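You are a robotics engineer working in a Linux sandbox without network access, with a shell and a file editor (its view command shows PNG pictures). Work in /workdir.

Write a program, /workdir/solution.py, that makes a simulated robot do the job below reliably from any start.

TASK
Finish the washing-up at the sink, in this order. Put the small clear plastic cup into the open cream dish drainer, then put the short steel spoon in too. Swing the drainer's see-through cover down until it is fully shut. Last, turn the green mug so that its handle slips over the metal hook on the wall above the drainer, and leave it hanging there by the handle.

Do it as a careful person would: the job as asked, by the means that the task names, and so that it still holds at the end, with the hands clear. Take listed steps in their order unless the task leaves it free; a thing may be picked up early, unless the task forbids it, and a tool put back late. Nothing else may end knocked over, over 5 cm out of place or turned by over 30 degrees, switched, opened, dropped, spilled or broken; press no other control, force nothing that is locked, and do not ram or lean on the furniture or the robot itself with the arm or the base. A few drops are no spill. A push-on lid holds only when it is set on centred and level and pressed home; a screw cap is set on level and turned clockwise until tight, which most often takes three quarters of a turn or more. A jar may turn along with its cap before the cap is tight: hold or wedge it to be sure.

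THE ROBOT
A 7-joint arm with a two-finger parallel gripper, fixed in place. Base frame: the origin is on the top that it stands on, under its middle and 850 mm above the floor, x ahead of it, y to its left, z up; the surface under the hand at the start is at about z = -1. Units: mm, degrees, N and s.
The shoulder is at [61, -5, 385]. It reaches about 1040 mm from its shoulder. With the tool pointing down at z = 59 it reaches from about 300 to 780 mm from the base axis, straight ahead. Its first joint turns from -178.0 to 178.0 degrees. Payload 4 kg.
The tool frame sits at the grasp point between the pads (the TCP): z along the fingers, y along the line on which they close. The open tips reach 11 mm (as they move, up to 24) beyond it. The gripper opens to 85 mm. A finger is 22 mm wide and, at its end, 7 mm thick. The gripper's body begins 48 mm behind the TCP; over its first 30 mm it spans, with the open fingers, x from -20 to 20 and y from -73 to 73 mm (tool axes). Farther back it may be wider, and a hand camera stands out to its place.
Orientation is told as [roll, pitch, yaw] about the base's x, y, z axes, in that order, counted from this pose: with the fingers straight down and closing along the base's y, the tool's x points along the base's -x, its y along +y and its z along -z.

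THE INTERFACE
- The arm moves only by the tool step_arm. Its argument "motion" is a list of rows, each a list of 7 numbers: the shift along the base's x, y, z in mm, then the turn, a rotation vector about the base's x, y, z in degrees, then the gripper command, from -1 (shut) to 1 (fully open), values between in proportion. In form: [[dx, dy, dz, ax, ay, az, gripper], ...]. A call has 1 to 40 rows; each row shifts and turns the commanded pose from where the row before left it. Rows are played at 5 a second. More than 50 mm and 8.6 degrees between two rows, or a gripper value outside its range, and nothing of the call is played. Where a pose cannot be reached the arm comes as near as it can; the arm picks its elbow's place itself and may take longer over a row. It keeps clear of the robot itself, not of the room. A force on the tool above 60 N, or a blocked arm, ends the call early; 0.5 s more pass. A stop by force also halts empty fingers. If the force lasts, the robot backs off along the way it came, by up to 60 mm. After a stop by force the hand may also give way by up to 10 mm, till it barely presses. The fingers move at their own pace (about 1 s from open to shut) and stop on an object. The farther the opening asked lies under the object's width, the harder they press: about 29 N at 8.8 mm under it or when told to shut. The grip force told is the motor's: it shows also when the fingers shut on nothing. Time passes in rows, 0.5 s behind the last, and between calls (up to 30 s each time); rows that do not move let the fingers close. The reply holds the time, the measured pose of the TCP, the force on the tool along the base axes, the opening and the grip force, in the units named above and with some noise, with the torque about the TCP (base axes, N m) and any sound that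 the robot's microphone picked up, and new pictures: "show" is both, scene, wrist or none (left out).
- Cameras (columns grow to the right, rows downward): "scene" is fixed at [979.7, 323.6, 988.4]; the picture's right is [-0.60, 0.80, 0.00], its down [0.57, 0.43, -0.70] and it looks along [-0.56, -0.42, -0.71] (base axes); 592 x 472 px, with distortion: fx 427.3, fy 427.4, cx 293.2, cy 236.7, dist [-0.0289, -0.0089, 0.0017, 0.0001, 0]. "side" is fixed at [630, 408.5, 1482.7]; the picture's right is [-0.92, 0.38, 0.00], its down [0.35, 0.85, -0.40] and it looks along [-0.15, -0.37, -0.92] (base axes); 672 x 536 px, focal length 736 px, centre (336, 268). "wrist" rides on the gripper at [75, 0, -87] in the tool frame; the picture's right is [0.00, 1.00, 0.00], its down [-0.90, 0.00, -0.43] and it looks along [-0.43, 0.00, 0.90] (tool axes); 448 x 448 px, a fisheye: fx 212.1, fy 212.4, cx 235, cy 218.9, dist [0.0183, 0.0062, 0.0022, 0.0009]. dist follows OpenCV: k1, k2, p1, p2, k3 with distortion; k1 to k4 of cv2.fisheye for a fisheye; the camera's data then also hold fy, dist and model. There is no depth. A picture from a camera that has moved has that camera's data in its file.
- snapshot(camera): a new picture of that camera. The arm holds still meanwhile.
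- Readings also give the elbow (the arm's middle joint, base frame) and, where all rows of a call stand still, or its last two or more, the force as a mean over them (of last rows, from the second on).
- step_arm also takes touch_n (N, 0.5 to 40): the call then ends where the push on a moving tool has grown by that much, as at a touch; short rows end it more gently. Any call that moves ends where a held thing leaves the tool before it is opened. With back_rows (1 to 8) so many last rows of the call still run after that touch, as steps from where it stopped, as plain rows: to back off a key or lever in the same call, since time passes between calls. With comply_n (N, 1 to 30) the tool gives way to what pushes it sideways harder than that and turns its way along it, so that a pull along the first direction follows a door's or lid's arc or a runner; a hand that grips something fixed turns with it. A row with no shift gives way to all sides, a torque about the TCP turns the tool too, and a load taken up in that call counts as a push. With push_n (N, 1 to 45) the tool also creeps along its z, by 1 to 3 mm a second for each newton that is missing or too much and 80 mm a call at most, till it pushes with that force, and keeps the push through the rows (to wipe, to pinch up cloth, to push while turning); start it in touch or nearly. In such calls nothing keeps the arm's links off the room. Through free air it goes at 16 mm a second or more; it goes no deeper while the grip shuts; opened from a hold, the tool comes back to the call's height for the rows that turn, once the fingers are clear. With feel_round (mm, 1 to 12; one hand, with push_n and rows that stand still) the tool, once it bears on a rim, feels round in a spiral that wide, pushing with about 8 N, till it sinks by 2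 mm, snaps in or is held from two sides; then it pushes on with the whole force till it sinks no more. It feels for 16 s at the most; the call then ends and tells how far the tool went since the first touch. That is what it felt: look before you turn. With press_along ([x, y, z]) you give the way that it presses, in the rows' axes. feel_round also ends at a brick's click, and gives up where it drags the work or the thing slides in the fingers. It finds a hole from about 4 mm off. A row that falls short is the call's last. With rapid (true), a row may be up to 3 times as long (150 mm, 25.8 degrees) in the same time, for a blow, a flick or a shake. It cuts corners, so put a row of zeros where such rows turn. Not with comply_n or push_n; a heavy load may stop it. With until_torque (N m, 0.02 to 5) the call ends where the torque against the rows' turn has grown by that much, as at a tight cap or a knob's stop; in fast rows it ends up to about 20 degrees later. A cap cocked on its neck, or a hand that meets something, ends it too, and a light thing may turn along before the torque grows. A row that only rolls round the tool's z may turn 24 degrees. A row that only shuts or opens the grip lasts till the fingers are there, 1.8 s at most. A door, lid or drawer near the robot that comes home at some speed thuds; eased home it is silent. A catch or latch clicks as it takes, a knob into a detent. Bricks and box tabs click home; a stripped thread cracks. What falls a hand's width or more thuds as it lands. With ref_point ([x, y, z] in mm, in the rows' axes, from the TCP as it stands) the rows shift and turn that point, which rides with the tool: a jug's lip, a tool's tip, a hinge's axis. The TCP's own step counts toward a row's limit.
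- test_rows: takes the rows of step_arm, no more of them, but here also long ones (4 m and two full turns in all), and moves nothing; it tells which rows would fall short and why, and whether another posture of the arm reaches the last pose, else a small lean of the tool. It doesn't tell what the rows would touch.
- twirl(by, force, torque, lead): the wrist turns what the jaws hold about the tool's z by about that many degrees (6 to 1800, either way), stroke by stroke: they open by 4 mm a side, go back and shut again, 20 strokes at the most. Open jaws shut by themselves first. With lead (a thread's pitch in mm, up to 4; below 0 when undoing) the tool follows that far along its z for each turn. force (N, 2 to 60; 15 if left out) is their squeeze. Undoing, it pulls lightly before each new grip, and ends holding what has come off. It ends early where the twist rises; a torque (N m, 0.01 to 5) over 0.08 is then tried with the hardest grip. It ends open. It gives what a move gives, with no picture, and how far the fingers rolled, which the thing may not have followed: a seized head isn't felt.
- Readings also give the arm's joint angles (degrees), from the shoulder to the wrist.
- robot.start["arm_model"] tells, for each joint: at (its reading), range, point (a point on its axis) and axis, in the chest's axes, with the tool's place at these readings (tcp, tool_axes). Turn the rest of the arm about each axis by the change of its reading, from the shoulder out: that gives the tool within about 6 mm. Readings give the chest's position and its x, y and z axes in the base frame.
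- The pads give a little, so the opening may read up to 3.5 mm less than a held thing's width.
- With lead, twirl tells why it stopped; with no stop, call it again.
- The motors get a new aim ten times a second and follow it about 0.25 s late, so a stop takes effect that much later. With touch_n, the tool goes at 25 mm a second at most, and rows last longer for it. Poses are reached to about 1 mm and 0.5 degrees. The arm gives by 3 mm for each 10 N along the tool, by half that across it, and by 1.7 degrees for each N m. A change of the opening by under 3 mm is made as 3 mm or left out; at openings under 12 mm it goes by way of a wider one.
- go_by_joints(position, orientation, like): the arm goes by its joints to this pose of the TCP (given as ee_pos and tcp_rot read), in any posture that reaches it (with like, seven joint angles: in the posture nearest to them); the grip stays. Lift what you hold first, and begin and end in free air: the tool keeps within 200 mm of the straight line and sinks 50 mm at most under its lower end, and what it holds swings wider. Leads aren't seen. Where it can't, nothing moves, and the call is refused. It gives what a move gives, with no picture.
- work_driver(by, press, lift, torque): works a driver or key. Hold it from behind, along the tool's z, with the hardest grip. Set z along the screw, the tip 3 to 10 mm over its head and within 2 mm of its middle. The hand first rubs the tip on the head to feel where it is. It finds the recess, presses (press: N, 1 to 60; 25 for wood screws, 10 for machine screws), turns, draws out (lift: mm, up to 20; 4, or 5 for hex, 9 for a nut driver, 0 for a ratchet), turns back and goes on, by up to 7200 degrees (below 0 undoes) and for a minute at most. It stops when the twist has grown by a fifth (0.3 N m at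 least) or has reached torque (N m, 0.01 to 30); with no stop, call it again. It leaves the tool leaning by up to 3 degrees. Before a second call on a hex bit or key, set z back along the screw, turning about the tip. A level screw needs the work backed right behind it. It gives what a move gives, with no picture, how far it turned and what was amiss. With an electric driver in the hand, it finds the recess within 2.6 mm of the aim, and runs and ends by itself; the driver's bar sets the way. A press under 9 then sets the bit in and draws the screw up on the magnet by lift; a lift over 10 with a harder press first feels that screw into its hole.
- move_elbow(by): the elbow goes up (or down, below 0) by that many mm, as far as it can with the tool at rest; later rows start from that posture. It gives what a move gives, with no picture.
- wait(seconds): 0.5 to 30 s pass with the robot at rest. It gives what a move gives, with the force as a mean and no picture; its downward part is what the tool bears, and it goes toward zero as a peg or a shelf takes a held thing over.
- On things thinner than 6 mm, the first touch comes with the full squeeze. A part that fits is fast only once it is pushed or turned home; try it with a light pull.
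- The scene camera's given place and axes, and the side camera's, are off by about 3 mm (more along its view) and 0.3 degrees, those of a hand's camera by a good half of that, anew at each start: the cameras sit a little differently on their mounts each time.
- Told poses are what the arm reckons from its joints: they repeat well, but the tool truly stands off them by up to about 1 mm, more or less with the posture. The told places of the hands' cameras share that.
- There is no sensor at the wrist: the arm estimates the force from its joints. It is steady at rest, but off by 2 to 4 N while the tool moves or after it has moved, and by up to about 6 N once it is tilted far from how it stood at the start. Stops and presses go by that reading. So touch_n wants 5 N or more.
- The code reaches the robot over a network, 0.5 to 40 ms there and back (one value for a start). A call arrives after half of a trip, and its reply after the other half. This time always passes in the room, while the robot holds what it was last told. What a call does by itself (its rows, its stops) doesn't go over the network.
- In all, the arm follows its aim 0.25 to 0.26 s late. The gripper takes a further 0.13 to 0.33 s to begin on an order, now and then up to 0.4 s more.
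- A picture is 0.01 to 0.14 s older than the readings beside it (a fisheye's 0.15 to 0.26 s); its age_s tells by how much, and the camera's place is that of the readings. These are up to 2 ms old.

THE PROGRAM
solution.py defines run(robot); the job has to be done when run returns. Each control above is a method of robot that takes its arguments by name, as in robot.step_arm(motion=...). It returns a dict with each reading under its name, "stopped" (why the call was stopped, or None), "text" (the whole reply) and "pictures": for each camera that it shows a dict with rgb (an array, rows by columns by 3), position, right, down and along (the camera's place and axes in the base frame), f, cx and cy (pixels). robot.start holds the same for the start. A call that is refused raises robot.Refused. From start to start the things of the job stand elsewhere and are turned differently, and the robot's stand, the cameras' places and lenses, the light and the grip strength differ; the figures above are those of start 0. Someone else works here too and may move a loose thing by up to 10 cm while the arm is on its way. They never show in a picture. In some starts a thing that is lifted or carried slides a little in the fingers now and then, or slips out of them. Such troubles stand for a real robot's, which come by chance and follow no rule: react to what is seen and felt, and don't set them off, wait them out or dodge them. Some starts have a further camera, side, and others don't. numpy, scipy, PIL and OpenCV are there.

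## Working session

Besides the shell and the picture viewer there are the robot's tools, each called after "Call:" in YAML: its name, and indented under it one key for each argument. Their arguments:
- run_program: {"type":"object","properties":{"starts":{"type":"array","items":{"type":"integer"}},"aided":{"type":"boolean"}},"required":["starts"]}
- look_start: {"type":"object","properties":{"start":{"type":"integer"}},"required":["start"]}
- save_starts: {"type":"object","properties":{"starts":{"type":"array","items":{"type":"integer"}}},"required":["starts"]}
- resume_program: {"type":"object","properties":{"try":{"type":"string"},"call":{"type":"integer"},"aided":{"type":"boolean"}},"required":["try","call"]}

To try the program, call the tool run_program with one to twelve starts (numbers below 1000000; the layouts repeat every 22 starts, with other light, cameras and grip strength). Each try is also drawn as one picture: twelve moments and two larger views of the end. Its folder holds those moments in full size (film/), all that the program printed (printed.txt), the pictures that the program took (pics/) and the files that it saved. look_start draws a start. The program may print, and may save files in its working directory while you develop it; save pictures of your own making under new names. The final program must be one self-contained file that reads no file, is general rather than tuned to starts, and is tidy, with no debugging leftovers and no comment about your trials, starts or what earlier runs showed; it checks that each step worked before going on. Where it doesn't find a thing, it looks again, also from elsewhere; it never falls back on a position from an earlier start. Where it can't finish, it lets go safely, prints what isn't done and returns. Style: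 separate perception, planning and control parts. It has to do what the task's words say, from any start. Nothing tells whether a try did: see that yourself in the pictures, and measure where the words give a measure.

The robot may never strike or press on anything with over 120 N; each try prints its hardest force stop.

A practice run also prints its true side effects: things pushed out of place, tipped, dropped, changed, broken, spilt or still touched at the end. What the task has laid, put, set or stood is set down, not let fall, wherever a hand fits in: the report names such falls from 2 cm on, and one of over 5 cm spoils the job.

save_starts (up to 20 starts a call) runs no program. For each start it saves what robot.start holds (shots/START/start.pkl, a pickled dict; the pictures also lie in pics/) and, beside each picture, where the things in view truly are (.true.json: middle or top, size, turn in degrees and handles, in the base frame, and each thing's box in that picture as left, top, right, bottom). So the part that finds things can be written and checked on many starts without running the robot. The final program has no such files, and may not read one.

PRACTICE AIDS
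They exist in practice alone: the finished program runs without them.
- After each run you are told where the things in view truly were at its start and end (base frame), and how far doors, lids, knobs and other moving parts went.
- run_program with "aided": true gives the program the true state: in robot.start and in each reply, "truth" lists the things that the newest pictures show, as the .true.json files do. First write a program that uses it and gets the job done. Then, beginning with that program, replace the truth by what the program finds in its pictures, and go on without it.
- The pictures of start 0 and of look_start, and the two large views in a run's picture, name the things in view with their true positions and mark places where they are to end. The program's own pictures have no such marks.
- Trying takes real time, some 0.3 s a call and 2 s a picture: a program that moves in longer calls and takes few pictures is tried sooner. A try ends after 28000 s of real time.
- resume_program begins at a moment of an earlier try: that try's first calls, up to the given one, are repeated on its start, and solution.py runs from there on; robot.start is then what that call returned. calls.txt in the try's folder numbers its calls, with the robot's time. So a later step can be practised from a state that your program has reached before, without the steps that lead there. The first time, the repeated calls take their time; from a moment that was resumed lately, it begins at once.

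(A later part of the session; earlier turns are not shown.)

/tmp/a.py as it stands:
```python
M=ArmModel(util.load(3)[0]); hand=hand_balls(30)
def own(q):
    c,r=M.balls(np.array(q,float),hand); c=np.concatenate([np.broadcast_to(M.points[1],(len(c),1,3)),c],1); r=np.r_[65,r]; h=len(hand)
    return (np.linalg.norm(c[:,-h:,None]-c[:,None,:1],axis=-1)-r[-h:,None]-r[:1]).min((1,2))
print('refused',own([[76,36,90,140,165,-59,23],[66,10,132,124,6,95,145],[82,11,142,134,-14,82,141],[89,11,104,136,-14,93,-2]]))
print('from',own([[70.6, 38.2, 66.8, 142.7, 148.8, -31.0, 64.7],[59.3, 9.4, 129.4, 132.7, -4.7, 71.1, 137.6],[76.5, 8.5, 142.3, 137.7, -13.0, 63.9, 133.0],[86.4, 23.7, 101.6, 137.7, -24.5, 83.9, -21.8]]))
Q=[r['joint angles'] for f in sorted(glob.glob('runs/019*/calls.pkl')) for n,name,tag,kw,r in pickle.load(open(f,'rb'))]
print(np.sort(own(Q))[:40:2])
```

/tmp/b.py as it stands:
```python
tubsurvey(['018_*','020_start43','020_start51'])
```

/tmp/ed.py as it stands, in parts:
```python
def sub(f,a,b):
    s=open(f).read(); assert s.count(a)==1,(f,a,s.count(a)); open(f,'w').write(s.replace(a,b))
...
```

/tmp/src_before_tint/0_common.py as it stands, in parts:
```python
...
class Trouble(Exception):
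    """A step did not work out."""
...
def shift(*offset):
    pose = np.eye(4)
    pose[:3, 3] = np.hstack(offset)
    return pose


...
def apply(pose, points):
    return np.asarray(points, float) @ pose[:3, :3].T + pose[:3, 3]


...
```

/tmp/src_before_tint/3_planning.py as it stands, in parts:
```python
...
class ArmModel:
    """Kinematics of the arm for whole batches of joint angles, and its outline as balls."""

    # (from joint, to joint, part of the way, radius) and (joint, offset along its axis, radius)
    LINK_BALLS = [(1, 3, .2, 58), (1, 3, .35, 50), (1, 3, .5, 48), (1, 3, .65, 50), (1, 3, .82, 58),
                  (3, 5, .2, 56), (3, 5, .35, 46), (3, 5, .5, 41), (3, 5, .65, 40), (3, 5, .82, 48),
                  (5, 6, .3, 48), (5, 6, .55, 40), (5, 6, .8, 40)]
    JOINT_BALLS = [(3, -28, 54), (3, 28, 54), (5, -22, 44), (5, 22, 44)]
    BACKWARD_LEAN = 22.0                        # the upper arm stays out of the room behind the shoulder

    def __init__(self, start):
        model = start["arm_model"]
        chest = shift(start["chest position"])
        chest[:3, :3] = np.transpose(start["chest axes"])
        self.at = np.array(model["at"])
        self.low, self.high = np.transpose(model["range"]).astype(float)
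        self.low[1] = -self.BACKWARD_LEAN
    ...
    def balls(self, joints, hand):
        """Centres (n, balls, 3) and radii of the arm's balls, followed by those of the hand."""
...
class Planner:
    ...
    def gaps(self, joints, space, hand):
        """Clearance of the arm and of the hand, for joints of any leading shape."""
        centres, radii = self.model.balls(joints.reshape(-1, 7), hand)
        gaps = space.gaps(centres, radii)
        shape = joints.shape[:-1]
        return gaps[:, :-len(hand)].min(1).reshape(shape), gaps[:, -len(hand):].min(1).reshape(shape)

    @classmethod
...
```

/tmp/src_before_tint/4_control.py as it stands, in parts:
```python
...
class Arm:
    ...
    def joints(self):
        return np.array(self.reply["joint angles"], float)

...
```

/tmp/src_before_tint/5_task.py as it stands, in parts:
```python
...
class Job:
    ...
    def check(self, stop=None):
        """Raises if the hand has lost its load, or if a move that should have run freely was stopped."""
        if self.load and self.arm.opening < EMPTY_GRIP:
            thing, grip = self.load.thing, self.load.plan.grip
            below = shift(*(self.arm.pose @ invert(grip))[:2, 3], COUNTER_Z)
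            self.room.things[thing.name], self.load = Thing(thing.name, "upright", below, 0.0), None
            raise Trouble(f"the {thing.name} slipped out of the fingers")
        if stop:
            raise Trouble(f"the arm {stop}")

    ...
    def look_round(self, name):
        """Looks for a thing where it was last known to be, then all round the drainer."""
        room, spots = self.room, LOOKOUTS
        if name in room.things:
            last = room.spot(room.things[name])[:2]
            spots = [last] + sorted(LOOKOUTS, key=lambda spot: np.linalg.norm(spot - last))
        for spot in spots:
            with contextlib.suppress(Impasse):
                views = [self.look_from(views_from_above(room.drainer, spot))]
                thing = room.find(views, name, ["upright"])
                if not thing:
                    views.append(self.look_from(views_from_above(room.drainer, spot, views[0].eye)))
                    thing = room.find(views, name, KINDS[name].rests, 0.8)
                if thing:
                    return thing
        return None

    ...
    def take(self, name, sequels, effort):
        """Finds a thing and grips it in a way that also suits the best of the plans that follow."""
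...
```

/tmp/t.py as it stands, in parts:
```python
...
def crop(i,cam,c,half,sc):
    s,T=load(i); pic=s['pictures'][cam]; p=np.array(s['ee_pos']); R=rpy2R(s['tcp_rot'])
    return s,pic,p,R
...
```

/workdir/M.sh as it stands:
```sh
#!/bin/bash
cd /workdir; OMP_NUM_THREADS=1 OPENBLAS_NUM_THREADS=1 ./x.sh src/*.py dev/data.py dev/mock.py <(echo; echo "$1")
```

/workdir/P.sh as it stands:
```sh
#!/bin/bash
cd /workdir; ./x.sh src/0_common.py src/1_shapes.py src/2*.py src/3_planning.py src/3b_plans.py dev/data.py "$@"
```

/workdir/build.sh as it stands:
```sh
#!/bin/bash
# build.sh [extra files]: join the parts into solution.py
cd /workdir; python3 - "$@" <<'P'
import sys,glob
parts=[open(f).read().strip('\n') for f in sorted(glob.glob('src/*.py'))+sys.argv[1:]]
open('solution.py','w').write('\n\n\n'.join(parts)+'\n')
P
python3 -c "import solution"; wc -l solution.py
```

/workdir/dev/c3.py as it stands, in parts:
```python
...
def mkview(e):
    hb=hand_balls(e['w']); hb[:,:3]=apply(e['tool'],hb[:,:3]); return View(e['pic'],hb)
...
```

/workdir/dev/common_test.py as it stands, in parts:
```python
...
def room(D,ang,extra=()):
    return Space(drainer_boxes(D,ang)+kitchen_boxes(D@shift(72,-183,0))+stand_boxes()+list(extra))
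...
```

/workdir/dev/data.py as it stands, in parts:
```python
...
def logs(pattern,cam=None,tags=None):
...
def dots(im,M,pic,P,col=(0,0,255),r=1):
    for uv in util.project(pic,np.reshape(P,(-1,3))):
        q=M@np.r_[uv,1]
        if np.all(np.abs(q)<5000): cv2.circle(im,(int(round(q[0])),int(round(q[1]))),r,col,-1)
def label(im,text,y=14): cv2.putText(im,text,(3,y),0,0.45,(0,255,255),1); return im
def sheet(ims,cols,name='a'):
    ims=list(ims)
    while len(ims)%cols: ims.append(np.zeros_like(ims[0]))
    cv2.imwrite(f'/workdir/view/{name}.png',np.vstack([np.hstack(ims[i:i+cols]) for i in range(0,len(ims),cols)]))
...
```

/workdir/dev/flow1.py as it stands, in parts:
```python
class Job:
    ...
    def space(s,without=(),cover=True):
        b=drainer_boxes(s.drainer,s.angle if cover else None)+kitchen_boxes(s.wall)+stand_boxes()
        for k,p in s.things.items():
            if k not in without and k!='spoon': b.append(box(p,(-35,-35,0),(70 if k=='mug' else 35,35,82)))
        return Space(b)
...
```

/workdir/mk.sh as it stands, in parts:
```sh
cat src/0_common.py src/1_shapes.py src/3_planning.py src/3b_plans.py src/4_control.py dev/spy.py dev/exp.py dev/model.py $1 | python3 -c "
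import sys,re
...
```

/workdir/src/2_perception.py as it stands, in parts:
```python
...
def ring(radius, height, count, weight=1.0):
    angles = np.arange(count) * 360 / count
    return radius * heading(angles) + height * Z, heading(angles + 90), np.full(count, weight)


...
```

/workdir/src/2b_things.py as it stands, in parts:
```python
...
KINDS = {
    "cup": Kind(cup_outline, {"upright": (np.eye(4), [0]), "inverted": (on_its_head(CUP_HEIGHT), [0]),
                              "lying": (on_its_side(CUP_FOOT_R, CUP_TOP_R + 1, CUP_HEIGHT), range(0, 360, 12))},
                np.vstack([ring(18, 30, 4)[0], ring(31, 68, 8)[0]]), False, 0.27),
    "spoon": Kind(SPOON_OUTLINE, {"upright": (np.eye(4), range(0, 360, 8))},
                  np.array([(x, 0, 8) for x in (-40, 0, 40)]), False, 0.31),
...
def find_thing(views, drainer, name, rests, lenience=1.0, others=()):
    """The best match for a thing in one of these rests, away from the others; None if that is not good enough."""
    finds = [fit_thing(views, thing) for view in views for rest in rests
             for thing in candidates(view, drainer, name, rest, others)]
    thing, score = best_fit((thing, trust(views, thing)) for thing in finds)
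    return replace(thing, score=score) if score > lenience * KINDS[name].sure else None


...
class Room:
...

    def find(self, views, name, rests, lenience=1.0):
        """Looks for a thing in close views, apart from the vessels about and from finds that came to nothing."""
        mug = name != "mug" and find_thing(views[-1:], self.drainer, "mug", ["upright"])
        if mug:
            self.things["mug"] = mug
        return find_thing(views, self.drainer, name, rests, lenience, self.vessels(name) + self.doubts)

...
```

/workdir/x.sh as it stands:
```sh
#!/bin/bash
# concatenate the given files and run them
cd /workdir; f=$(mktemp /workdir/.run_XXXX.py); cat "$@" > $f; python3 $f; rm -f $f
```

```bash
cd /workdir && python3 - <<'E'
import sys; sys.path.insert(0,'/tmp')
from ed import *
f='src/3_planning.py'
sub(f,'''    BACKWARD_LEAN = 22.0 ''','''    SHOULDER_R = 85.0
    BACKWARD_LEAN = 22.0 ''')
sub(f,'''        """Clearance of the arm and of the hand, for joints of any leading shape."""
        centres, radii = self.model.balls(joints.reshape(-1, 7), hand)
        gaps = space.gaps(centres, radii)
        shape = joints.shape[:-1]
        return gaps[:, :-len(hand)].min(1).reshape(shape), gaps[:, -len(hand):].min(1).reshape(shape)
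''','''        """Clearance of the arm, and of the hand also from the shoulder, for joints of any leading shape."""
        centres, radii = self.model.balls(joints.reshape(-1, 7), hand)
        gaps = space.gaps(centres, radii)
        off_shoulder = np.linalg.norm(centres - self.model.points[1], axis=-1) - radii - self.model.SHOULDER_R
        parts = gaps[:, :-len(hand)], np.minimum(gaps, off_shoulder)[:, -len(hand):]
        return [part.min(1).reshape(joints.shape[:-1]) for part in parts]
''')
f='src/5_task.py'
sub(f,'''raise Trouble(f"the arm {stop}")''','''raise Trouble("the arm " + stop.split(";")[0])''')
sub(f,'''                thing = room.find(views, name, ["upright"])
''','''                thing = room.find(views, name)
''')
sub(f,'''room.find(views, name, KINDS[name].rests, 0.8)''','''room.find(views, name, 0.8)''')
f='src/2b_things.py'
sub(f,'''    def find(self, views, name, rests, lenience=1.0):''','''    def find(self, views, name, lenience=1.0):''')
sub(f,'''self.drainer, name, rests, lenience, self.vessels''','''self.drainer, name, KINDS[name].rests, lenience, self.vessels''')
E
cat > /tmp/m.py <<'E'
def firsts(pats):
  for pat in pats:
    for run in sorted(glob.glob('runs/'+pat)):
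      run=run.split('/')[-1]; L=list(logs(run,'wrist')); out=[]
      for name,tag in (('cup','put_in:cup.take.locate'),('mug','hang_mug.take.locate')):
        es=[e for e in L if e['tag'].startswith(tag)]
        if not es: continue
        e=es[0]; v=mkview(e); D=e['drainer']; mug=find_thing([v],D,'mug',['upright']); o=[mug] if mug and name=='cup' else []
        t0=time.process_time(); r=[find_thing([v],D,name,[rest],-9,o) for rest in KINDS[name].rests]
        out+=[name,*['%.2f'%t.score if t else '-' for t in r],'%.1fs'%(time.process_time()-t0)]
      print(run,*out,flush=True)
E
echo "firsts(['019_*'])" > /tmp/a.py; echo "firsts(['018_*','017_start1[0-7]'])" > /tmp/b.py; time ./two.sh /tmp/m.py
```

```text
019_start40 cup 0.36 0.13 0.17 2.3s mug 0.75 0.41 0.32 0.33 1.7s
019_start41 cup 0.30 0.12 0.14 2.4s mug 0.90 0.56 0.28 0.30 1.7s
019_start42 cup 0.42 0.13 0.16 2.5s mug 0.97 0.61 0.34 0.30 1.8s
019_start43 cup 0.42 0.10 0.15 2.5s mug 0.86 0.57 0.29 0.33 1.9s
019_start44 cup 0.34 0.12 0.15 2.5s mug 0.74 0.45 0.26 0.33 1.9s
019_start45 cup 0.46 0.13 0.18 2.6s mug 0.92 0.57 0.33 0.31 1.7s
019_start46 cup 0.46 0.14 0.17 2.8s mug 0.92 0.52 0.31 0.30 1.6s
019_start47 cup 0.42 0.15 0.13 2.4s mug 0.91 0.53 0.31 0.28 1.8s
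019_start48 cup 0.25 0.13 0.11 2.2s mug 0.90 0.58 0.34 0.34 2.0s
019_start49 cup 0.33 0.14 0.10 2.4s mug 0.96 0.55 0.32 0.33 1.6s
019_start50 cup 0.45 0.17 0.12 2.2s mug 0.93 0.66 0.36 0.38 1.4s
019_start51 cup 0.51 0.15 0.15 2.4s mug 0.88 0.62 0.32 0.30 1.8s
018_start30 cup 0.44 0.17 0.13 2.4s
018_start31 cup 0.42 0.21 0.18 2.3s
018_start32 cup 0.39 0.09 0.15 2.2s mug 0.92 0.49 0.36 0.33 1.5s
018_start33 cup 0.37 0.12 0.19 2.5s mug 0.81 0.56 0.32 0.31 1.7s
018_start34 cup 0.25 0.06 0.11 2.5s
018_start35 cup 0.13 0.08 0.18 1.4s
018_start36 cup 0.46 0.12 0.18 2.3s mug 1.02 0.63 0.33 0.35 1.6s
018_start37 cup 0.35 0.12 0.13 2.4s mug 0.75 0.48 0.30 0.29 1.7s
017_start10 cup 0.38 0.09 0.13 2.4s mug 0.88 0.57 0.34 0.35 1.7s
017_start11 cup 0.34 0.17 0.14 2.4s mug 0.78 0.53 0.33 0.32 1.8s
017_start12 cup 0.40 0.19 0.13 2.3s mug 0.84 0.54 0.33 0.30 1.3s
017_start13 cup 0.38 0.13 0.14 2.4s mug 0.92 0.53 0.34 0.32 1.7s
017_start14 cup 0.39 0.12 0.14 2.4s mug 0.93 0.57 0.29 0.28 1.6s
017_start15 cup 0.42 0.16 0.19 2.5s mug 0.71 0.49 0.34 0.33 1.8s
017_start16 cup 0.35 0.08 0.20 2.8s mug 0.78 0.52 0.28 0.32 1.7s
017_start17 cup 0.31 0.12 0.17 2.3s mug 0.84 0.56 0.39 0.34 1.5s
real	1m11.184s
user	2m2.722s
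sys	0m8.636s
```

```bash
cd /workdir && sed -n 15,26p runs/020_start47/calls.txt | cut -c1-100; printf 'def run(robot):\n    robot.wait(seconds=2)\n' > solution.py
```

```text
15 32.6 s step_arm
16 34.9 s step_arm
17 36.6 s step_arm
18 39.2 s step_arm
19 42.8 s step_arm
20 44.1 s step_arm
21 44.9 s step_arm
22 49.4 s go_by_joints
23 53.9 s go_by_joints
24 54.9 s wait
25 54.9 s snapshot
26 58.8 s go_by_joints
```

Call:
resume_program:
  try: "020_start47"
  call: 24

```text
start 47: the program ran to its end; ended at 57 s after 1 calls; force stops 0; side effects: none; picture: runs/022_start47/film.png
truly, at the start (base frame, mm): clear plastic cup middle [684.0, 61.0, 44.0], turned 20.0 degrees; dish drainer top [388.0, -138.0, 18.0], turned -90.0 degrees; short steel spoon middle [570.0, 93.0, 7.0], turned 0.0 degrees; drainer cover middle [478.0, -213.0, 421.0], turned to 112.0 degrees (shut 0.0, open 112.0); enamel mug middle [762.0, -197.0, 42.0], turned -87.0 degrees; drainer wall hook top [550.0, -368.0, 486.0], turned -180.0 degrees
truly, at the end (base frame, mm): clear plastic cup middle [393.0, -75.0, 49.0], turned 69.0 degrees; dish drainer top [388.0, -138.0, 18.0], turned -90.0 degrees; short steel spoon middle [570.0, 93.0, 7.0], turned 0.0 degrees; drainer cover middle [478.0, -213.0, 421.0], turned to 112.0 degrees (shut 0.0, open 112.0); enamel mug middle [762.0, -197.0, 42.0], turned -87.0 degrees; drainer wall hook top [550.0, -368.0, 486.0], turned -180.0 degrees; covered dish drainer middle [478.0, -188.0, 140.0], turned -90.0 degrees
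truly, parts that move: drainer cover turns from 0 (shut) to 112 (open) degrees: 112 at the start, 112 to 112 on the way, 112 at the end; kitchen tap lever turns from 0 (shut) to 80 (open) degrees: 0 at the start, 0 to 0 on the way, 0 at the end
```

```bash
cd /workdir && ./build.sh dev/debug.py && cat MM.sh && (time ./MM.sh 'seed=4,move=0.5' 2>&1 | tail -12 | cut -c1-200); ./build.sh dev/debug.py
```

```text
1797 solution.py
#!/bin/bash
# MM.sh 'kwargs' : mock on all layouts with both cores
cd /workdir; (./M.sh "for i in range(0,22,2): trial(i,$1)" > /tmp/m0.txt &  ./M.sh "for i in range(1,22,2): trial(i,$1)" > /tmp/m1.txt; wait); cat /tmp/m0.txt /tmp/m1.txt | sort -n | sed 's/  */ /g; s/\. / /g; s/\.\]/]/g' > /tmp/m.txt; echo "clean: $(grep -c '\[\]$' /tmp/m.txt)"; grep -v '\[\]$' /tmp/m.txt | cut -c1-400
clean: 22
1797 solution.py
real	3m12.565s
user	6m6.823s
sys	0m2.677s
```

Call:
run_program:
  starts: [52,53,54,55,56,57,58,59,60,61,62,63]

```text
start 52: the program ran to its end; ended at 272 s after 125 calls; force stops 0; side effects: none; picture: runs/023_start52/film.png
truly, at the start (base frame, mm): clear plastic cup middle [370.0, 489.0, 44.0], turned 99.0 degrees; dish drainer top [337.0, 141.0, 18.0], turned -45.0 degrees; short steel spoon middle [302.0, 434.0, 7.0], turned 45.0 degrees; drainer cover middle [453.0, 152.0, 421.0], turned to 112.0 degrees (shut 0.0, open 112.0); enamel mug middle [608.0, 378.0, 42.0], turned -21.0 degrees; drainer wall hook top [614.0, 93.0, 486.0], turned -135.0 degrees; covered dish drainer middle [436.0, 170.0, 140.0], turned -45.0 degrees
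truly, at the end (base frame, mm): clear plastic cup middle [347.0, 101.0, 58.0], turned 103.0 degrees; dish drainer top [336.0, 144.0, 18.0], turned -45.0 degrees; short steel spoon middle [308.0, 175.0, 21.0], turned -21.0 degrees; drainer cover middle [365.0, 242.0, 221.0], turned to -0.0 degrees (shut 0.0, open 112.0); enamel mug middle [599.0, 100.0, 443.0], turned 0.0 degrees; drainer wall hook top [614.0, 93.0, 486.0], turned -135.0 degrees
truly, parts that move: drainer cover turns from 0 (shut) to 112 (open) degrees: 112 at the start, -0 to 112 on the way, -0 at the end; kitchen tap lever turns from 0 (shut) to 80 (open) degrees: 0 at the start, 0 to 0 on the way, 0 at the end
Mishap: the cup slipped out of the fingers
Done: cup and spoon are in the drainer, its cover is shut and the mug hangs on the hook.
end t 272.1 drainer [456.7 150.5   0. ] 44.7

start 53: the program ran to its end; ended at 290 s after 128 calls; force stops 0; side effects: none; picture: runs/023_start53/film.png
truly, at the start (base frame, mm): clear plastic cup middle [373.0, 516.0, 44.0], turned 123.0 degrees; dish drainer top [337.0, 141.0, 18.0], turned -45.0 degrees; short steel spoon middle [302.0, 434.0, 7.0], turned 45.0 degrees; drainer cover middle [453.0, 152.0, 421.0], turned to 112.0 degrees (shut 0.0, open 112.0); enamel mug middle [580.0, 397.0, 42.0], turned -35.0 degrees; drainer wall hook top [614.0, 93.0, 486.0], turned -135.0 degrees; covered dish drainer middle [436.0, 170.0, 140.0], turned -45.0 degrees
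truly, at the end (base frame, mm): clear plastic cup middle [357.0, 102.0, 58.0], turned 151.0 degrees; short steel spoon middle [313.0, 174.0, 21.0], turned -21.0 degrees; drainer cover middle [366.0, 239.0, 221.0], turned to -0.0 degrees (shut 0.0, open 112.0); enamel mug middle [599.0, 101.0, 443.0], turned -3.0 degrees; drainer wall hook top [614.0, 93.0, 486.0], turned -135.0 degrees
truly, parts that move: drainer cover turns from 0 (shut) to 112 (open) degrees: 112 at the start, -0 to 112 on the way, -0 at the end; kitchen tap lever turns from 0 (shut) to 80 (open) degrees: 0 at the start, 0 to 0 on the way, 0 at the end
Mishap: the fingers missed the cup
Done: cup and spoon are in the drainer, its cover is shut and the mug hangs on the hook.
end t 290.1 drainer [458.8 149.    0. ] 44.7

start 54: the program ran to its end; ended at 247 s after 112 calls; force stops 0; side effects: none; picture: runs/023_start54/film.png
truly, at the start (base frame, mm): clear plastic cup middle [384.0, 490.0, 44.0], turned -133.0 degrees; dish drainer top [337.0, 141.0, 18.0], turned -45.0 degrees; short steel spoon middle [302.0, 434.0, 7.0], turned 45.0 degrees; drainer cover middle [453.0, 152.0, 421.0], turned to 112.0 degrees (shut 0.0, open 112.0); enamel mug middle [589.0, 380.0, 42.0], turned -56.0 degrees; drainer wall hook top [614.0, 93.0, 486.0], turned -135.0 degrees; covered dish drainer middle [436.0, 170.0, 140.0], turned -45.0 degrees
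truly, at the end (base frame, mm): clear plastic cup middle [350.0, 104.0, 58.0], turned -148.0 degrees; dish drainer top [335.0, 143.0, 18.0], turned -45.0 degrees; short steel spoon middle [302.0, 172.0, 21.0], turned -20.0 degrees; drainer cover middle [364.0, 241.0, 221.0], turned to -0.0 degrees (shut 0.0, open 112.0); enamel mug middle [600.0, 100.0, 443.0], turned -2.0 degrees; drainer wall hook top [614.0, 93.0, 486.0], turned -135.0 degrees
truly, parts that move: drainer cover turns from 0 (shut) to 112 (open) degrees: 112 at the start, -0 to 112 on the way, -0 at the end; kitchen tap lever turns from 0 (shut) to 80 (open) degrees: 0 at the start, 0 to 0 on the way, 0 at the end
Done: cup and spoon are in the drainer, its cover is shut and the mug hangs on the hook.
end t 247.1 drainer [455.9 149.2   0. ] 45.0

start 55: the program ran to its end; ended at 267 s after 119 calls; force stops 0; side effects: none; picture: runs/023_start55/film.png
truly, at the start (base frame, mm): clear plastic cup middle [387.0, 609.0, 44.0], turned 46.0 degrees; dish drainer top [337.0, 212.0, 18.0], turned -45.0 degrees; short steel spoon middle [302.0, 504.0, 7.0], turned 45.0 degrees; drainer cover middle [453.0, 223.0, 421.0], turned to 112.0 degrees (shut 0.0, open 112.0); enamel mug middle [558.0, 499.0, 42.0], turned 126.0 degrees; drainer wall hook top [614.0, 164.0, 486.0], turned -135.0 degrees
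truly, at the end (base frame, mm): clear plastic cup middle [356.0, 174.0, 58.0], turned 12.0 degrees; dish drainer top [336.0, 213.0, 18.0], turned -45.0 degrees; short steel spoon middle [305.0, 243.0, 21.0], turned -21.0 degrees; drainer cover middle [365.0, 312.0, 221.0], turned to -0.0 degrees (shut 0.0, open 112.0); enamel mug middle [600.0, 172.0, 443.0], turned -7.0 degrees; drainer wall hook top [614.0, 164.0, 486.0], turned -135.0 degrees
truly, parts that move: drainer cover turns from 0 (shut) to 112 (open) degrees: 112 at the start, 0 to 112 on the way, -0 at the end; kitchen tap lever turns from 0 (shut) to 80 (open) degrees: 0 at the start, 0 to 0 on the way, 0 at the end
Done: cup and spoon are in the drainer, its cover is shut and the mug hangs on the hook.
end t 267.3 drainer [457.5 220.5   0. ] 44.8

start 56: the program ran to its end; ended at 284 s after 128 calls; force stops 0; side effects: none; picture: runs/023_start56/film.png
truly, at the start (base frame, mm): clear plastic cup middle [510.0, 494.0, 44.0], turned 120.0 degrees; dish drainer top [372.0, 106.0, 18.0], turned -45.0 degrees; short steel spoon middle [337.0, 398.0, 7.0], turned 45.0 degrees; drainer cover middle [488.0, 117.0, 421.0], turned to 112.0 degrees (shut 0.0, open 112.0); enamel mug middle [633.0, 329.0, 42.0], turned -45.0 degrees; drainer wall hook top [649.0, 58.0, 486.0], turned -135.0 degrees; covered dish drainer middle [471.0, 134.0, 140.0], turned -45.0 degrees
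truly, at the end (base frame, mm): clear plastic cup middle [389.0, 67.0, 58.0], turned 136.0 degrees; dish drainer top [369.0, 108.0, 18.0], turned -45.0 degrees; short steel spoon middle [341.0, 137.0, 21.0], turned -20.0 degrees; drainer cover middle [398.0, 207.0, 221.0], turned to -0.0 degrees (shut 0.0, open 112.0); enamel mug middle [640.0, 61.0, 440.0], turned 20.0 degrees; drainer wall hook top [649.0, 58.0, 486.0], turned -135.0 degrees
truly, parts that move: drainer cover turns from 0 (shut) to 112 (open) degrees: 112 at the start, -0 to 112 on the way, -0 at the end; kitchen tap lever turns from 0 (shut) to 80 (open) degrees: 0 at the start, 0 to 0 on the way, 0 at the end
Mishap: the cup is no longer where it was seen
Done: cup and spoon are in the drainer, its cover is shut and the mug hangs on the hook.
end t 283.6 drainer [490.3 116.3   0. ] 44.9

start 57: the program ran to its end; ended at 330 s after 155 calls; force stops 0; side effects: none; picture: runs/023_start57/film.png
truly, at the start (base frame, mm): clear plastic cup middle [354.0, 534.0, 44.0], turned -54.0 degrees; dish drainer top [301.0, 177.0, 18.0], turned -45.0 degrees; short steel spoon middle [266.0, 469.0, 7.0], turned 45.0 degrees; drainer cover middle [418.0, 188.0, 421.0], turned to 112.0 degrees (shut 0.0, open 112.0); enamel mug middle [543.0, 431.0, 42.0], turned -56.0 degrees; drainer wall hook top [578.0, 129.0, 486.0], turned -135.0 degrees; covered dish drainer middle [400.0, 205.0, 140.0], turned -45.0 degrees
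truly, at the end (base frame, mm): clear plastic cup middle [314.0, 136.0, 58.0], turned -78.0 degrees; dish drainer top [303.0, 177.0, 18.0], turned -46.0 degrees; short steel spoon middle [276.0, 210.0, 21.0], turned -21.0 degrees; drainer cover middle [332.0, 276.0, 221.0], turned to -0.0 degrees (shut 0.0, open 112.0); enamel mug middle [565.0, 138.0, 443.0], turned -12.0 degrees; drainer wall hook top [578.0, 129.0, 486.0], turned -135.0 degrees
truly, parts that move: drainer cover turns from 0 (shut) to 112 (open) degrees: 112 at the start, -0 to 112 on the way, -0 at the end; kitchen tap lever turns from 0 (shut) to 80 (open) degrees: 0 at the start, 0 to 0 on the way, 0 at the end
Done: cup and spoon are in the drainer, its cover is shut and the mug hangs on the hook.
end t 330.4 drainer [422.7 182.2   0. ] 44.4

start 58: the program ran to its end; ended at 328 s after 144 calls; force stops 0; side effects: none; picture: runs/023_start58/film.png
truly, at the start (base frame, mm): clear plastic cup middle [380.0, 540.0, 44.0], turned -8.0 degrees; dish drainer top [301.0, 177.0, 18.0], turned -45.0 degrees; short steel spoon middle [266.0, 469.0, 7.0], turned 45.0 degrees; drainer cover middle [418.0, 188.0, 421.0], turned to 112.0 degrees (shut 0.0, open 112.0); enamel mug middle [562.0, 399.0, 42.0], turned -45.0 degrees; drainer wall hook top [578.0, 129.0, 486.0], turned -135.0 degrees
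truly, at the end (base frame, mm): clear plastic cup middle [321.0, 137.0, 58.0], turned -7.0 degrees; dish drainer top [301.0, 177.0, 18.0], turned -45.0 degrees; short steel spoon middle [273.0, 204.0, 21.0], turned -20.0 degrees; drainer cover middle [330.0, 275.0, 221.0], turned to -0.0 degrees (shut 0.0, open 112.0); enamel mug middle [564.0, 135.0, 442.0], turned 2.0 degrees; drainer wall hook top [578.0, 129.0, 486.0], turned -135.0 degrees
truly, parts that move: drainer cover turns from 0 (shut) to 112 (open) degrees: 112 at the start, -0 to 112 on the way, -0 at the end; kitchen tap lever turns from 0 (shut) to 80 (open) degrees: 0 at the start, 0 to 0 on the way, 0 at the end
Mishap: the fingers missed the mug
Done: cup and spoon are in the drainer, its cover is shut and the mug hangs on the hook.
end t 328.3 drainer [421.5 183.6   0. ] 44.8

start 59: the program ran to its end; ended at 277 s after 114 calls; force stops 0; side effects: none; picture: runs/023_start59/film.png
truly, at the start (base frame, mm): clear plastic cup middle [455.0, 474.0, 44.0], turned -66.0 degrees; dish drainer top [372.0, 106.0, 18.0], turned -45.0 degrees; short steel spoon middle [337.0, 398.0, 7.0], turned 45.0 degrees; drainer cover middle [488.0, 117.0, 421.0], turned to 112.0 degrees (shut 0.0, open 112.0); enamel mug middle [643.0, 362.0, 42.0], turned 140.0 degrees; drainer wall hook top [649.0, 58.0, 486.0], turned -135.0 degrees; covered dish drainer middle [471.0, 134.0, 140.0], turned -45.0 degrees
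truly, at the end (base frame, mm): clear plastic cup middle [390.0, 70.0, 58.0], turned -38.0 degrees; dish drainer top [372.0, 107.0, 18.0], turned -45.0 degrees; short steel spoon middle [343.0, 139.0, 21.0], turned -20.0 degrees; drainer cover middle [401.0, 206.0, 221.0], turned to -0.0 degrees (shut 0.0, open 112.0); enamel mug middle [635.0, 66.0, 443.0], turned -7.0 degrees; drainer wall hook top [649.0, 58.0, 486.0], turned -135.0 degrees
truly, parts that move: drainer cover turns from 0 (shut) to 112 (open) degrees: 112 at the start, -0 to 112 on the way, -0 at the end; kitchen tap lever turns from 0 (shut) to 80 (open) degrees: 0 at the start, 0 to 0 on the way, 0 at the end
Done: cup and spoon are in the drainer, its cover is shut and the mug hangs on the hook.
end t 276.5 drainer [493.1 111.8   0. ] 44.6

start 60: the program ran to its end; ended at 261 s after 110 calls; force stops 0; side effects: none; picture: runs/023_start60/film.png
truly, at the start (base frame, mm): clear plastic cup middle [500.0, 462.0, 44.0], turned -75.0 degrees; dish drainer top [337.0, 141.0, 18.0], turned -45.0 degrees; short steel spoon middle [302.0, 434.0, 7.0], turned 45.0 degrees; drainer cover middle [453.0, 152.0, 421.0], turned to 112.0 degrees (shut 0.0, open 112.0); enamel mug middle [616.0, 392.0, 42.0], turned 130.0 degrees; drainer wall hook top [614.0, 93.0, 486.0], turned -135.0 degrees
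truly, at the end (base frame, mm): clear plastic cup middle [357.0, 104.0, 58.0], turned -71.0 degrees; dish drainer top [337.0, 142.0, 18.0], turned -45.0 degrees; short steel spoon middle [310.0, 175.0, 21.0], turned -21.0 degrees; drainer cover middle [365.0, 240.0, 221.0], turned to -0.0 degrees (shut 0.0, open 112.0); enamel mug middle [599.0, 102.0, 443.0], turned -9.0 degrees; drainer wall hook top [614.0, 93.0, 486.0], turned -135.0 degrees
truly, parts that move: drainer cover turns from 0 (shut) to 112 (open) degrees: 112 at the start, -0 to 112 on the way, -0 at the end; kitchen tap lever turns from 0 (shut) to 80 (open) degrees: 0 at the start, 0 to 0 on the way, 0 at the end
Done: cup and spoon are in the drainer, its cover is shut and the mug hangs on the hook.
end t 260.8 drainer [458.  149.1   0. ] 45.0

start 61: the program ran to its end; ended at 235 s after 113 calls; force stops 0; side effects: none; picture: runs/023_start61/film.png
truly, at the start (base frame, mm): clear plastic cup middle [438.0, 492.0, 44.0], turned -33.0 degrees; dish drainer top [372.0, 106.0, 18.0], turned -45.0 degrees; short steel spoon middle [337.0, 398.0, 7.0], turned 45.0 degrees; drainer cover middle [488.0, 117.0, 421.0], turned to 112.0 degrees (shut 0.0, open 112.0); enamel mug middle [648.0, 326.0, 42.0], turned -47.0 degrees; drainer wall hook top [649.0, 58.0, 486.0], turned -135.0 degrees; covered dish drainer middle [471.0, 134.0, 140.0], turned -45.0 degrees
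truly, at the end (base frame, mm): clear plastic cup middle [384.0, 60.0, 58.0], turned -28.0 degrees; dish drainer top [373.0, 105.0, 18.0], turned -45.0 degrees; short steel spoon middle [345.0, 132.0, 21.0], turned -20.0 degrees; drainer cover middle [401.0, 204.0, 221.0], turned to -0.0 degrees (shut 0.0, open 112.0); enamel mug middle [635.0, 66.0, 443.0], turned -4.0 degrees; drainer wall hook top [649.0, 58.0, 486.0], turned -135.0 degrees
truly, parts that move: drainer cover turns from 0 (shut) to 112 (open) degrees: 112 at the start, -0 to 112 on the way, -0 at the end; kitchen tap lever turns from 0 (shut) to 80 (open) degrees: 0 at the start, 0 to 0 on the way, 0 at the end
Done: cup and spoon are in the drainer, its cover is shut and the mug hangs on the hook.
end t 234.6 drainer [492.3 113.    0. ] 44.8

start 62: the program ran to its end; ended at 258 s after 113 calls; force stops 0; side effects: none; picture: runs/023_start62/film.png
truly, at the start (base frame, mm): clear plastic cup middle [375.0, 482.0, 44.0], turned -114.0 degrees; dish drainer top [337.0, 141.0, 18.0], turned -45.0 degrees; short steel spoon middle [302.0, 434.0, 7.0], turned 45.0 degrees; drainer cover middle [453.0, 152.0, 421.0], turned to 112.0 degrees (shut 0.0, open 112.0); enamel mug middle [591.0, 386.0, 42.0], turned 158.0 degrees; drainer wall hook top [614.0, 93.0, 486.0], turned -135.0 degrees; covered dish drainer middle [436.0, 170.0, 140.0], turned -45.0 degrees
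truly, at the end (base frame, mm): clear plastic cup middle [351.0, 103.0, 58.0], turned -118.0 degrees; dish drainer top [334.0, 143.0, 18.0], turned -45.0 degrees; short steel spoon middle [304.0, 173.0, 21.0], turned -20.0 degrees; drainer cover middle [363.0, 241.0, 221.0], turned to -0.0 degrees (shut 0.0, open 112.0); enamel mug middle [599.0, 99.0, 443.0], turned 1.0 degrees; drainer wall hook top [614.0, 93.0, 486.0], turned -135.0 degrees
truly, parts that move: drainer cover turns from 0 (shut) to 112 (open) degrees: 112 at the start, -0 to 112 on the way, -0 at the end; kitchen tap lever turns from 0 (shut) to 80 (open) degrees: 0 at the start, 0 to 0 on the way, 0 at the end
Done: cup and spoon are in the drainer, its cover is shut and the mug hangs on the hook.
end t 257.7 drainer [455.9 148.9   0. ] 45.3

start 63: the program ran to its end; ended at 264 s after 122 calls; force stops 0; side effects: none; picture: runs/023_start63/film.png
truly, at the start (base frame, mm): clear plastic cup middle [441.0, 482.0, 44.0], turned 140.0 degrees; dish drainer top [372.0, 106.0, 18.0], turned -45.0 degrees; short steel spoon middle [337.0, 398.0, 7.0], turned 45.0 degrees; drainer cover middle [488.0, 117.0, 421.0], turned to 112.0 degrees (shut 0.0, open 112.0); enamel mug middle [633.0, 329.0, 42.0], turned -45.0 degrees; drainer wall hook top [649.0, 58.0, 486.0], turned -135.0 degrees; covered dish drainer middle [471.0, 134.0, 140.0], turned -45.0 degrees
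truly, at the end (base frame, mm): clear plastic cup middle [315.0, 140.0, 49.0], turned -80.0 degrees; dish drainer top [372.0, 107.0, 18.0], turned -45.0 degrees; short steel spoon middle [424.0, 98.0, 21.0], turned 10.0 degrees; drainer cover middle [400.0, 205.0, 221.0], turned to -0.0 degrees (shut 0.0, open 112.0); enamel mug middle [640.0, 61.0, 440.0], turned 20.0 degrees; drainer wall hook top [649.0, 58.0, 486.0], turned -135.0 degrees
truly, parts that move: drainer cover turns from 0 (shut) to 112 (open) degrees: 112 at the start, -0 to 112 on the way, -0 at the end; kitchen tap lever turns from 0 (shut) to 80 (open) degrees: 0 at the start, 0 to 0 on the way, 0 at the end
Mishap: the cup slipped out of the fingers
Mishap: no clear way for the arm was found
Mishap: no clear way for the arm was found
The cup went into the drainer, but may not have been set down properly: no clear way for the arm was found
Done: cup and spoon are in the drainer, its cover is shut and the mug hangs on the hook.
end t 264.0 drainer [492.  114.4   0. ] 44.7
```

```bash
cd /workdir && for s in 52 53 54 55 56 57 58 59 60 61 62 63; do echo $s looks $(grep -c " pic " runs/023_start$s/debug.txt) threads $(grep -c find_mug_grip runs/023_start$s/debug.txt) refused $(grep -c REFUSED runs/023_start$s/debug.txt) $(grep " hang_mug D" runs/023_start$s/debug.txt | awk '{print $NF}') $(grep -h "thud\|sound\|click" runs/023_start$s/debug.txt | cut -c1-140 | sed 's/D \[.*\] w//'); done; grep -v "choose \|drainer \[\|mug None" runs/023_start57/debug.txt | sed -n 9,75p | cut -c1-150
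```

```text
52 looks 18 threads 1 refused 0 free touched # 15 t50 step put_in:cup 0.0 ['heard: thud', 'stopped in row 17: the held thing left the tool; the
53 looks 18 threads 1 refused 0 free touched
54 looks 16 threads 1 refused 0 free touched
55 looks 16 threads 1 refused 0 free touched
56 looks 19 threads 1 refused 0 free touched
57 looks 23 threads 1 refused 0 free touched
58 looks 21 threads 1 refused 0 free touched
59 looks 16 threads 1 refused 0 free touched
60 looks 16 threads 1 refused 0 free touched
61 looks 16 threads 1 refused 0 free touched
62 looks 16 threads 1 refused 0 free touched
63 looks 17 threads 1 refused 0 free touched
# 4 t19 pic 0 put_in:cup.take.locate.look_round.look_from w85.2
     find_thing cup upright 0.41 [199.4 296.    3. ] yaw -0 (2.3s)
     choose_with_sequel n7 score 498 pen 12 q [ 62  65 -29  54  44  75  87] grip [23.8 26.7 75.7] [ 0.1 -0.3 -1. ] goal [-108.   36.] -15 (2.2s)
# 9 t37 pic 1 put_in:cup.take w36.0
     track_thing upright 0.41 [200.5 296.5   3. ] yaw -0 (0.1s)
# 11 t41 step put_in:cup.take D [224.8 323.4  79. ] F [-1.4, 0.3, 0.6] w 36.0 free
# 15 t55 step put_in:cup D [-78.4  55.5 106.3] F [0.7, 1.1, 1.9] w 7.1 free
# 16 t57 step put_in:cup.set_down D [-78.   55.6  95. ] F [-0.5, -0.3, 0.1] w 7.8 touched
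# 20 t61 pic 2 put_in:cup w36.0
     track_thing upright 0.59 [-103.4   40.3   18. ] yaw -15 (0.0s)
# 24 t68 pic 3 put_in:spoon.take.locate.look_round.look_from w36.0
     find_thing spoon upright 0.45 [ 91.8 310.8   3. ] yaw 90 (1.5s)
     choose_with_sequel n7 score 489 pen 30 q [  76   53   -2   81   18   56 -133] grip [ 8.2  0.  23.2] [-0.3  0.  -1. ] goal [-88. 122.] 25 (2.3s)
# 28 t81 pic 4 put_in:spoon.take w27.3
     track_thing upright 0.46 [ 91.5 310.3   3. ] yaw 90 (0.0s)
# 30 t85 step put_in:spoon.take D [ 92.1 318.8  35.8] F [-0.7, -0.1, 0.7] w 27.3 free
# 31 t87 step put_in:spoon.take D [ 91.5 318.8  29.2] F [0.7, 1.1, 1.0] w 27.3 touched
# 37 t102 step put_in:spoon D [-81.1 125.2  53.2] F [-0.9, -0.8, 1.7] w 14.9 free
# 38 t103 step put_in:spoon.set_down D [-79.9 125.8  43.7] F [0.3, -0.3, 1.3] w 14.9 touched
# 42 t107 pic 5 put_in:spoon w26.7
     track_thing upright 0.55 [-86.7 122.5  18. ] yaw 25 (0.0s)
# 45 t111 pic 6 put_back.review.look_from w26.7
     track_thing None (0.0s)
# 49 t116 pic 7 put_back.review.locate.look_round.look_from w26.7
     find_thing cup upright 0.64 [-71.7 -30.1  18. ] yaw 0 (2.1s)
     track_thing upright 0.49 [-86.1 123.6  18. ] yaw 25 (0.0s)
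# 52 t121 pic 8 put_back.put_in:cup.take.locate.look_round.look_from w26.7
     find_thing cup upright 0.55 [-70.2 -32.8  18. ] yaw -0 (1.9s)
     choose_with_sequel n4 score 445 pen 112 q [ 69  41  26 118  14  42  33] grip [-22.4  28.1  74.9] [-0.3 -0.4 -0.9] goal [-108.   36.] -15 (1.7s)
# 57 t138 pic 9 put_back.put_in:cup.take w36.0
     track_thing upright 0.59 [-69.7 -31.2  18. ] yaw -0 (0.1s)
# 59 t141 step put_back.put_in:cup.take D [-92.5  -3.3  92.4] F [-0.3, 0.4, 0.1] w 36.0 free
# 63 t145 step put_back.put_in:cup D [-122.8   68.6  104.7] F [0.1, -0.4, 0.2] w 8.4 free
# 64 t147 step put_back.put_in:cup.set_down D [-122.6   68.9   95.9] F [-0.2, -0.8, 2.0] w 8.4 touched
# 68 t151 pic 10 put_back.put_in:cup w36.3
     track_thing upright 0.62 [-110.4   43.6   18. ] yaw -15 (0.1s)
# 71 t161 pic 11 put_back.put_in:spoon.take.locate.look_round.look_from w36.3
     find_thing spoon upright 0.51 [-87.5 122.7  18. ] yaw 25 (1.3s)
     choose_with_sequel n4 score 538 pen 0 q [  76   42   36  115  -24   45 -135] grip [ 8.2  0.  23.2] [-0.3  0.  -1. ] goal [-87.5 122.7] 25 (1.7s)
# 76 t169 pic 12 put_back.put_in:spoon.take w27.3
     track_thing upright 0.55 [-87.6 122.7  18. ] yaw 25 (0.0s)
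# 78 t172 step put_back.put_in:spoon.take D [-80.5 125.7  50.7] F [-0.3, 0.5, 0.4] w 27.3 free
# 79 t174 step put_back.put_in:spoon.take D [-79.6 126.   43. ] F [0.3, 0.0, 2.8] w 27.3 touched
# 83 t180 step put_back.put_in:spoon D [-80.7 126.3  53.2] F [0.9, 0.1, 1.5] w 14.9 free
# 84 t182 step put_back.put_in:spoon.set_down D [-80.5 126.3  43.7] F [-1.0, -2.3, 1.1] w 14.9 touched
# 88 t186 pic 13 put_back.put_in:spoon w26.7
     track_thing upright 0.53 [-87.3 123.1  18. ] yaw 26 (0.0s)
# 94 t194 pic 14 shut_cover.look_from w34.7
# 99 t206 pic 15 shut_cover.swing_cover w34.7
     find_open_cover 111.50 0.61 (0.0s)
# 100 t210 step shut_cover.swing_cover D [-10.9  47.6 555.7] F [-2.3, -0.1, 3.0] w 34.7 free
# 104 t224 step shut_cover.swing_cover D [-11.1 250.2 133.2] F [-0.1, 3.3, 1.4] w 16.1 touched
# 112 t233 pic 16 shut_cover.look_from w34.7
     find_low_cover -0.20 0.39 (0.0s)
# 117 t251 pic 17 hang_mug.look_at_hook.look_from w34.7
     mug_hangs False (0.0s)
# 120 t260 pic 18 hang_mug.measure_hook.look_at_hook.look_from w34.7
     refine_hook [599.5 107.6   1.2] 44.9 0.49 (0.1s)
     find_hook [598.  108.9   1.2] 44.4 0.49 (0.1s)
     refine_hook [597.7 109.5   0.5] 44.9 0.49 (0.2s)
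# 125 t270 pic 19 hang_mug.take.locate.look_round.look_from w34.7
     find_thing mug upright 0.89 [262.4 107.5   3. ] yaw -101 (1.6s)
     choose_with_sequel n5 score 569 pen 0 q [ 44  66   6  41  -6  73 -96] grip [ 0. 37. 72.] [ 0.  0. -1.]  (3.7s)
# 129 t279 pic 20 hang_mug.take w34.7
     track_thing upright 0.62 [263.  107.3   3. ] yaw -101 (0.1s)
# 131 t283 step hang_mug.take D [298.9 100.7  74.5] F [-0.8, -0.1, 2.3] w 34.7 free
# 140 t298 pic 21 hang_mug w7.1
```

View /workdir/runs/023_start63/film.png

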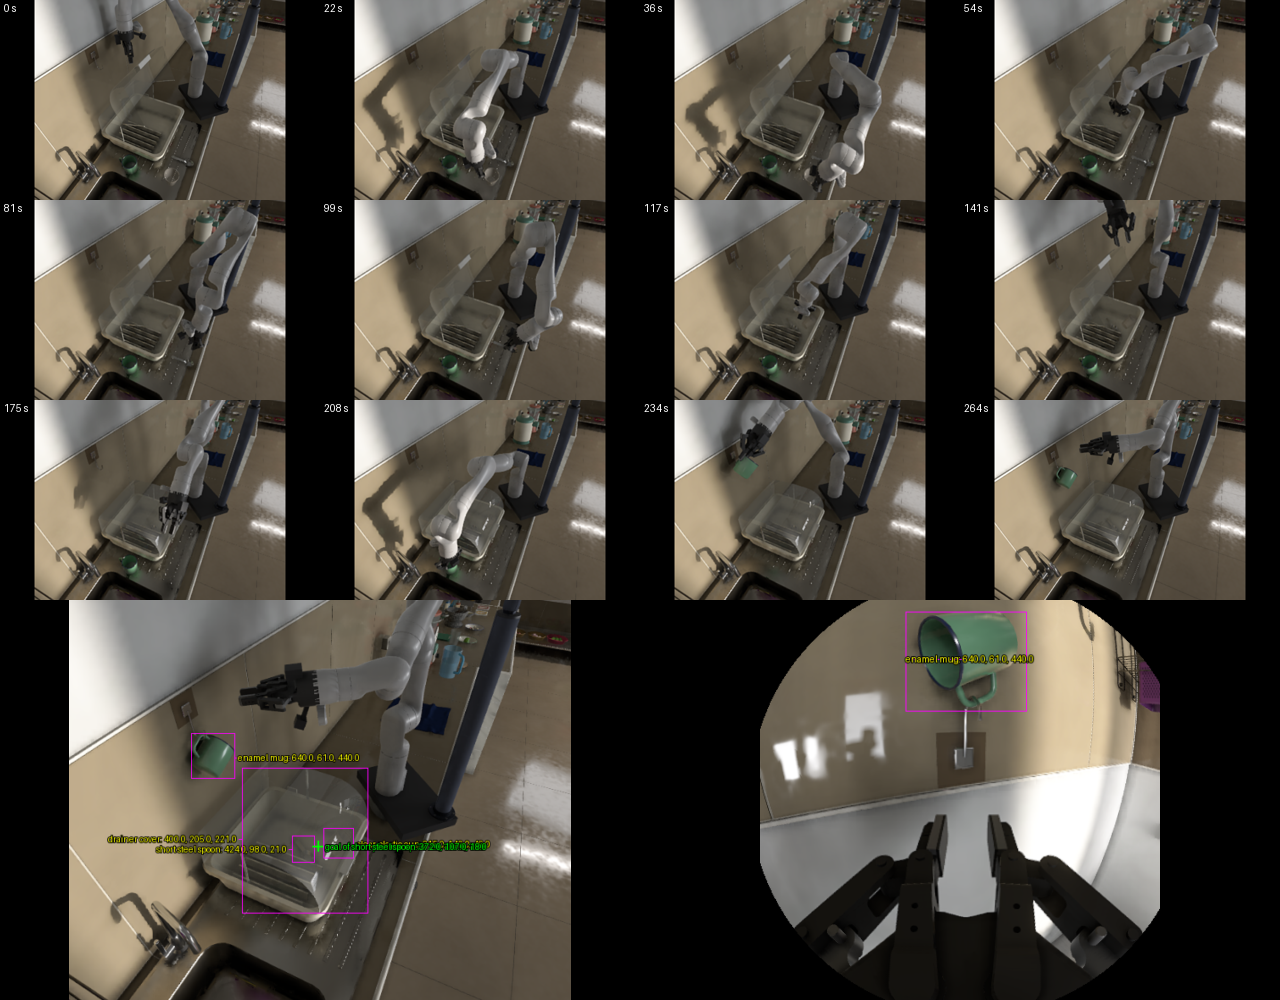

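```bash
cd /workdir && cat > /tmp/a.py <<'E'
L=list(logs('023_start57','wrist')); ims=[]
for k in (2,3,4,5,6):
    e=L[k]; D=e['drainer']; im,M=crop(e['pic'],apply(D,(-88,10,60)),90,380)
    for (u,v),col in (((-103.4,40.3),(0,0,255)),((-71,-31),(0,255,0))): dots(im,M,e['pic'],apply(D@shift(u,v,18),ring(36.7,81,24)[0]),col,1)
    ims.append(label(im,e['id'][12:45]))
sheet(ims,5)
E
./P.sh /tmp/a.py; grep -n "cup\|track\|pic" runs/023_start58/debug.txt | sed -n 1,22p | cut -c1-130
```

```text
7:     find_thing cup upright 0.20 [224.7 281.1   3. ] yaw 1 (0.4s)
8:     find_thing cup upright 0.53 [223.8 277.5   3. ] yaw -0 (0.4s)
9:# 4 t17 pic 0 put_in:cup.take.locate.look_round.look_from w85.1
11:     find_thing cup upright 0.50 [225.3 284.2   3. ] yaw -0 (2.1s)
13:# 9 t35 pic 1 put_in:cup.take w36.1
14:     track_thing upright 0.48 [224.9 281.    3. ] yaw -0 (0.1s)
15:# 11 t38 step put_in:cup.take D [254.8 299.9  78. ] F [0.0, -0.2, 0.3] w 36.1 free
17:# 15 t52 step put_in:cup D [-77.6  55.  106.5] F [0.0, -0.4, -0.1] w 7.3 free
18:# 16 t54 step put_in:cup.set_down D [-77.9  55.   95.8] F [-0.3, 0.2, 0.6] w 7.3 touched
19:# 20 t58 pic 2 put_in:cup w36.1
20:     track_thing upright 0.72 [-102.5   39.    18. ] yaw -0 (0.0s)
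21:# 24 t66 pic 3 put_in:spoon.take.locate.look_round.look_from w36.1
25:# 28 t79 pic 4 put_in:spoon.take w26.8
26:     track_thing upright 0.44 [ 94.7 313.7   3. ] yaw 90 (0.0s)
32:# 42 t105 pic 5 put_in:spoon w26.8
33:     track_thing upright 0.50 [-88.4 122.   18. ] yaw 25 (0.0s)
34:# 45 t109 pic 6 put_back.review.look_from w26.8
36:     track_thing upright 0.55 [-103.4   40.2   18. ] yaw -0 (0.1s)
37:     track_thing upright 0.51 [-88.8 121.7  18. ] yaw 25 (0.0s)
38:# 50 t116 pic 7 shut_cover.look_from w34.8
41:# 55 t126 pic 8 shut_cover.swing_cover w34.8
46:# 68 t154 pic 9 shut_cover.look_from w34.8
```

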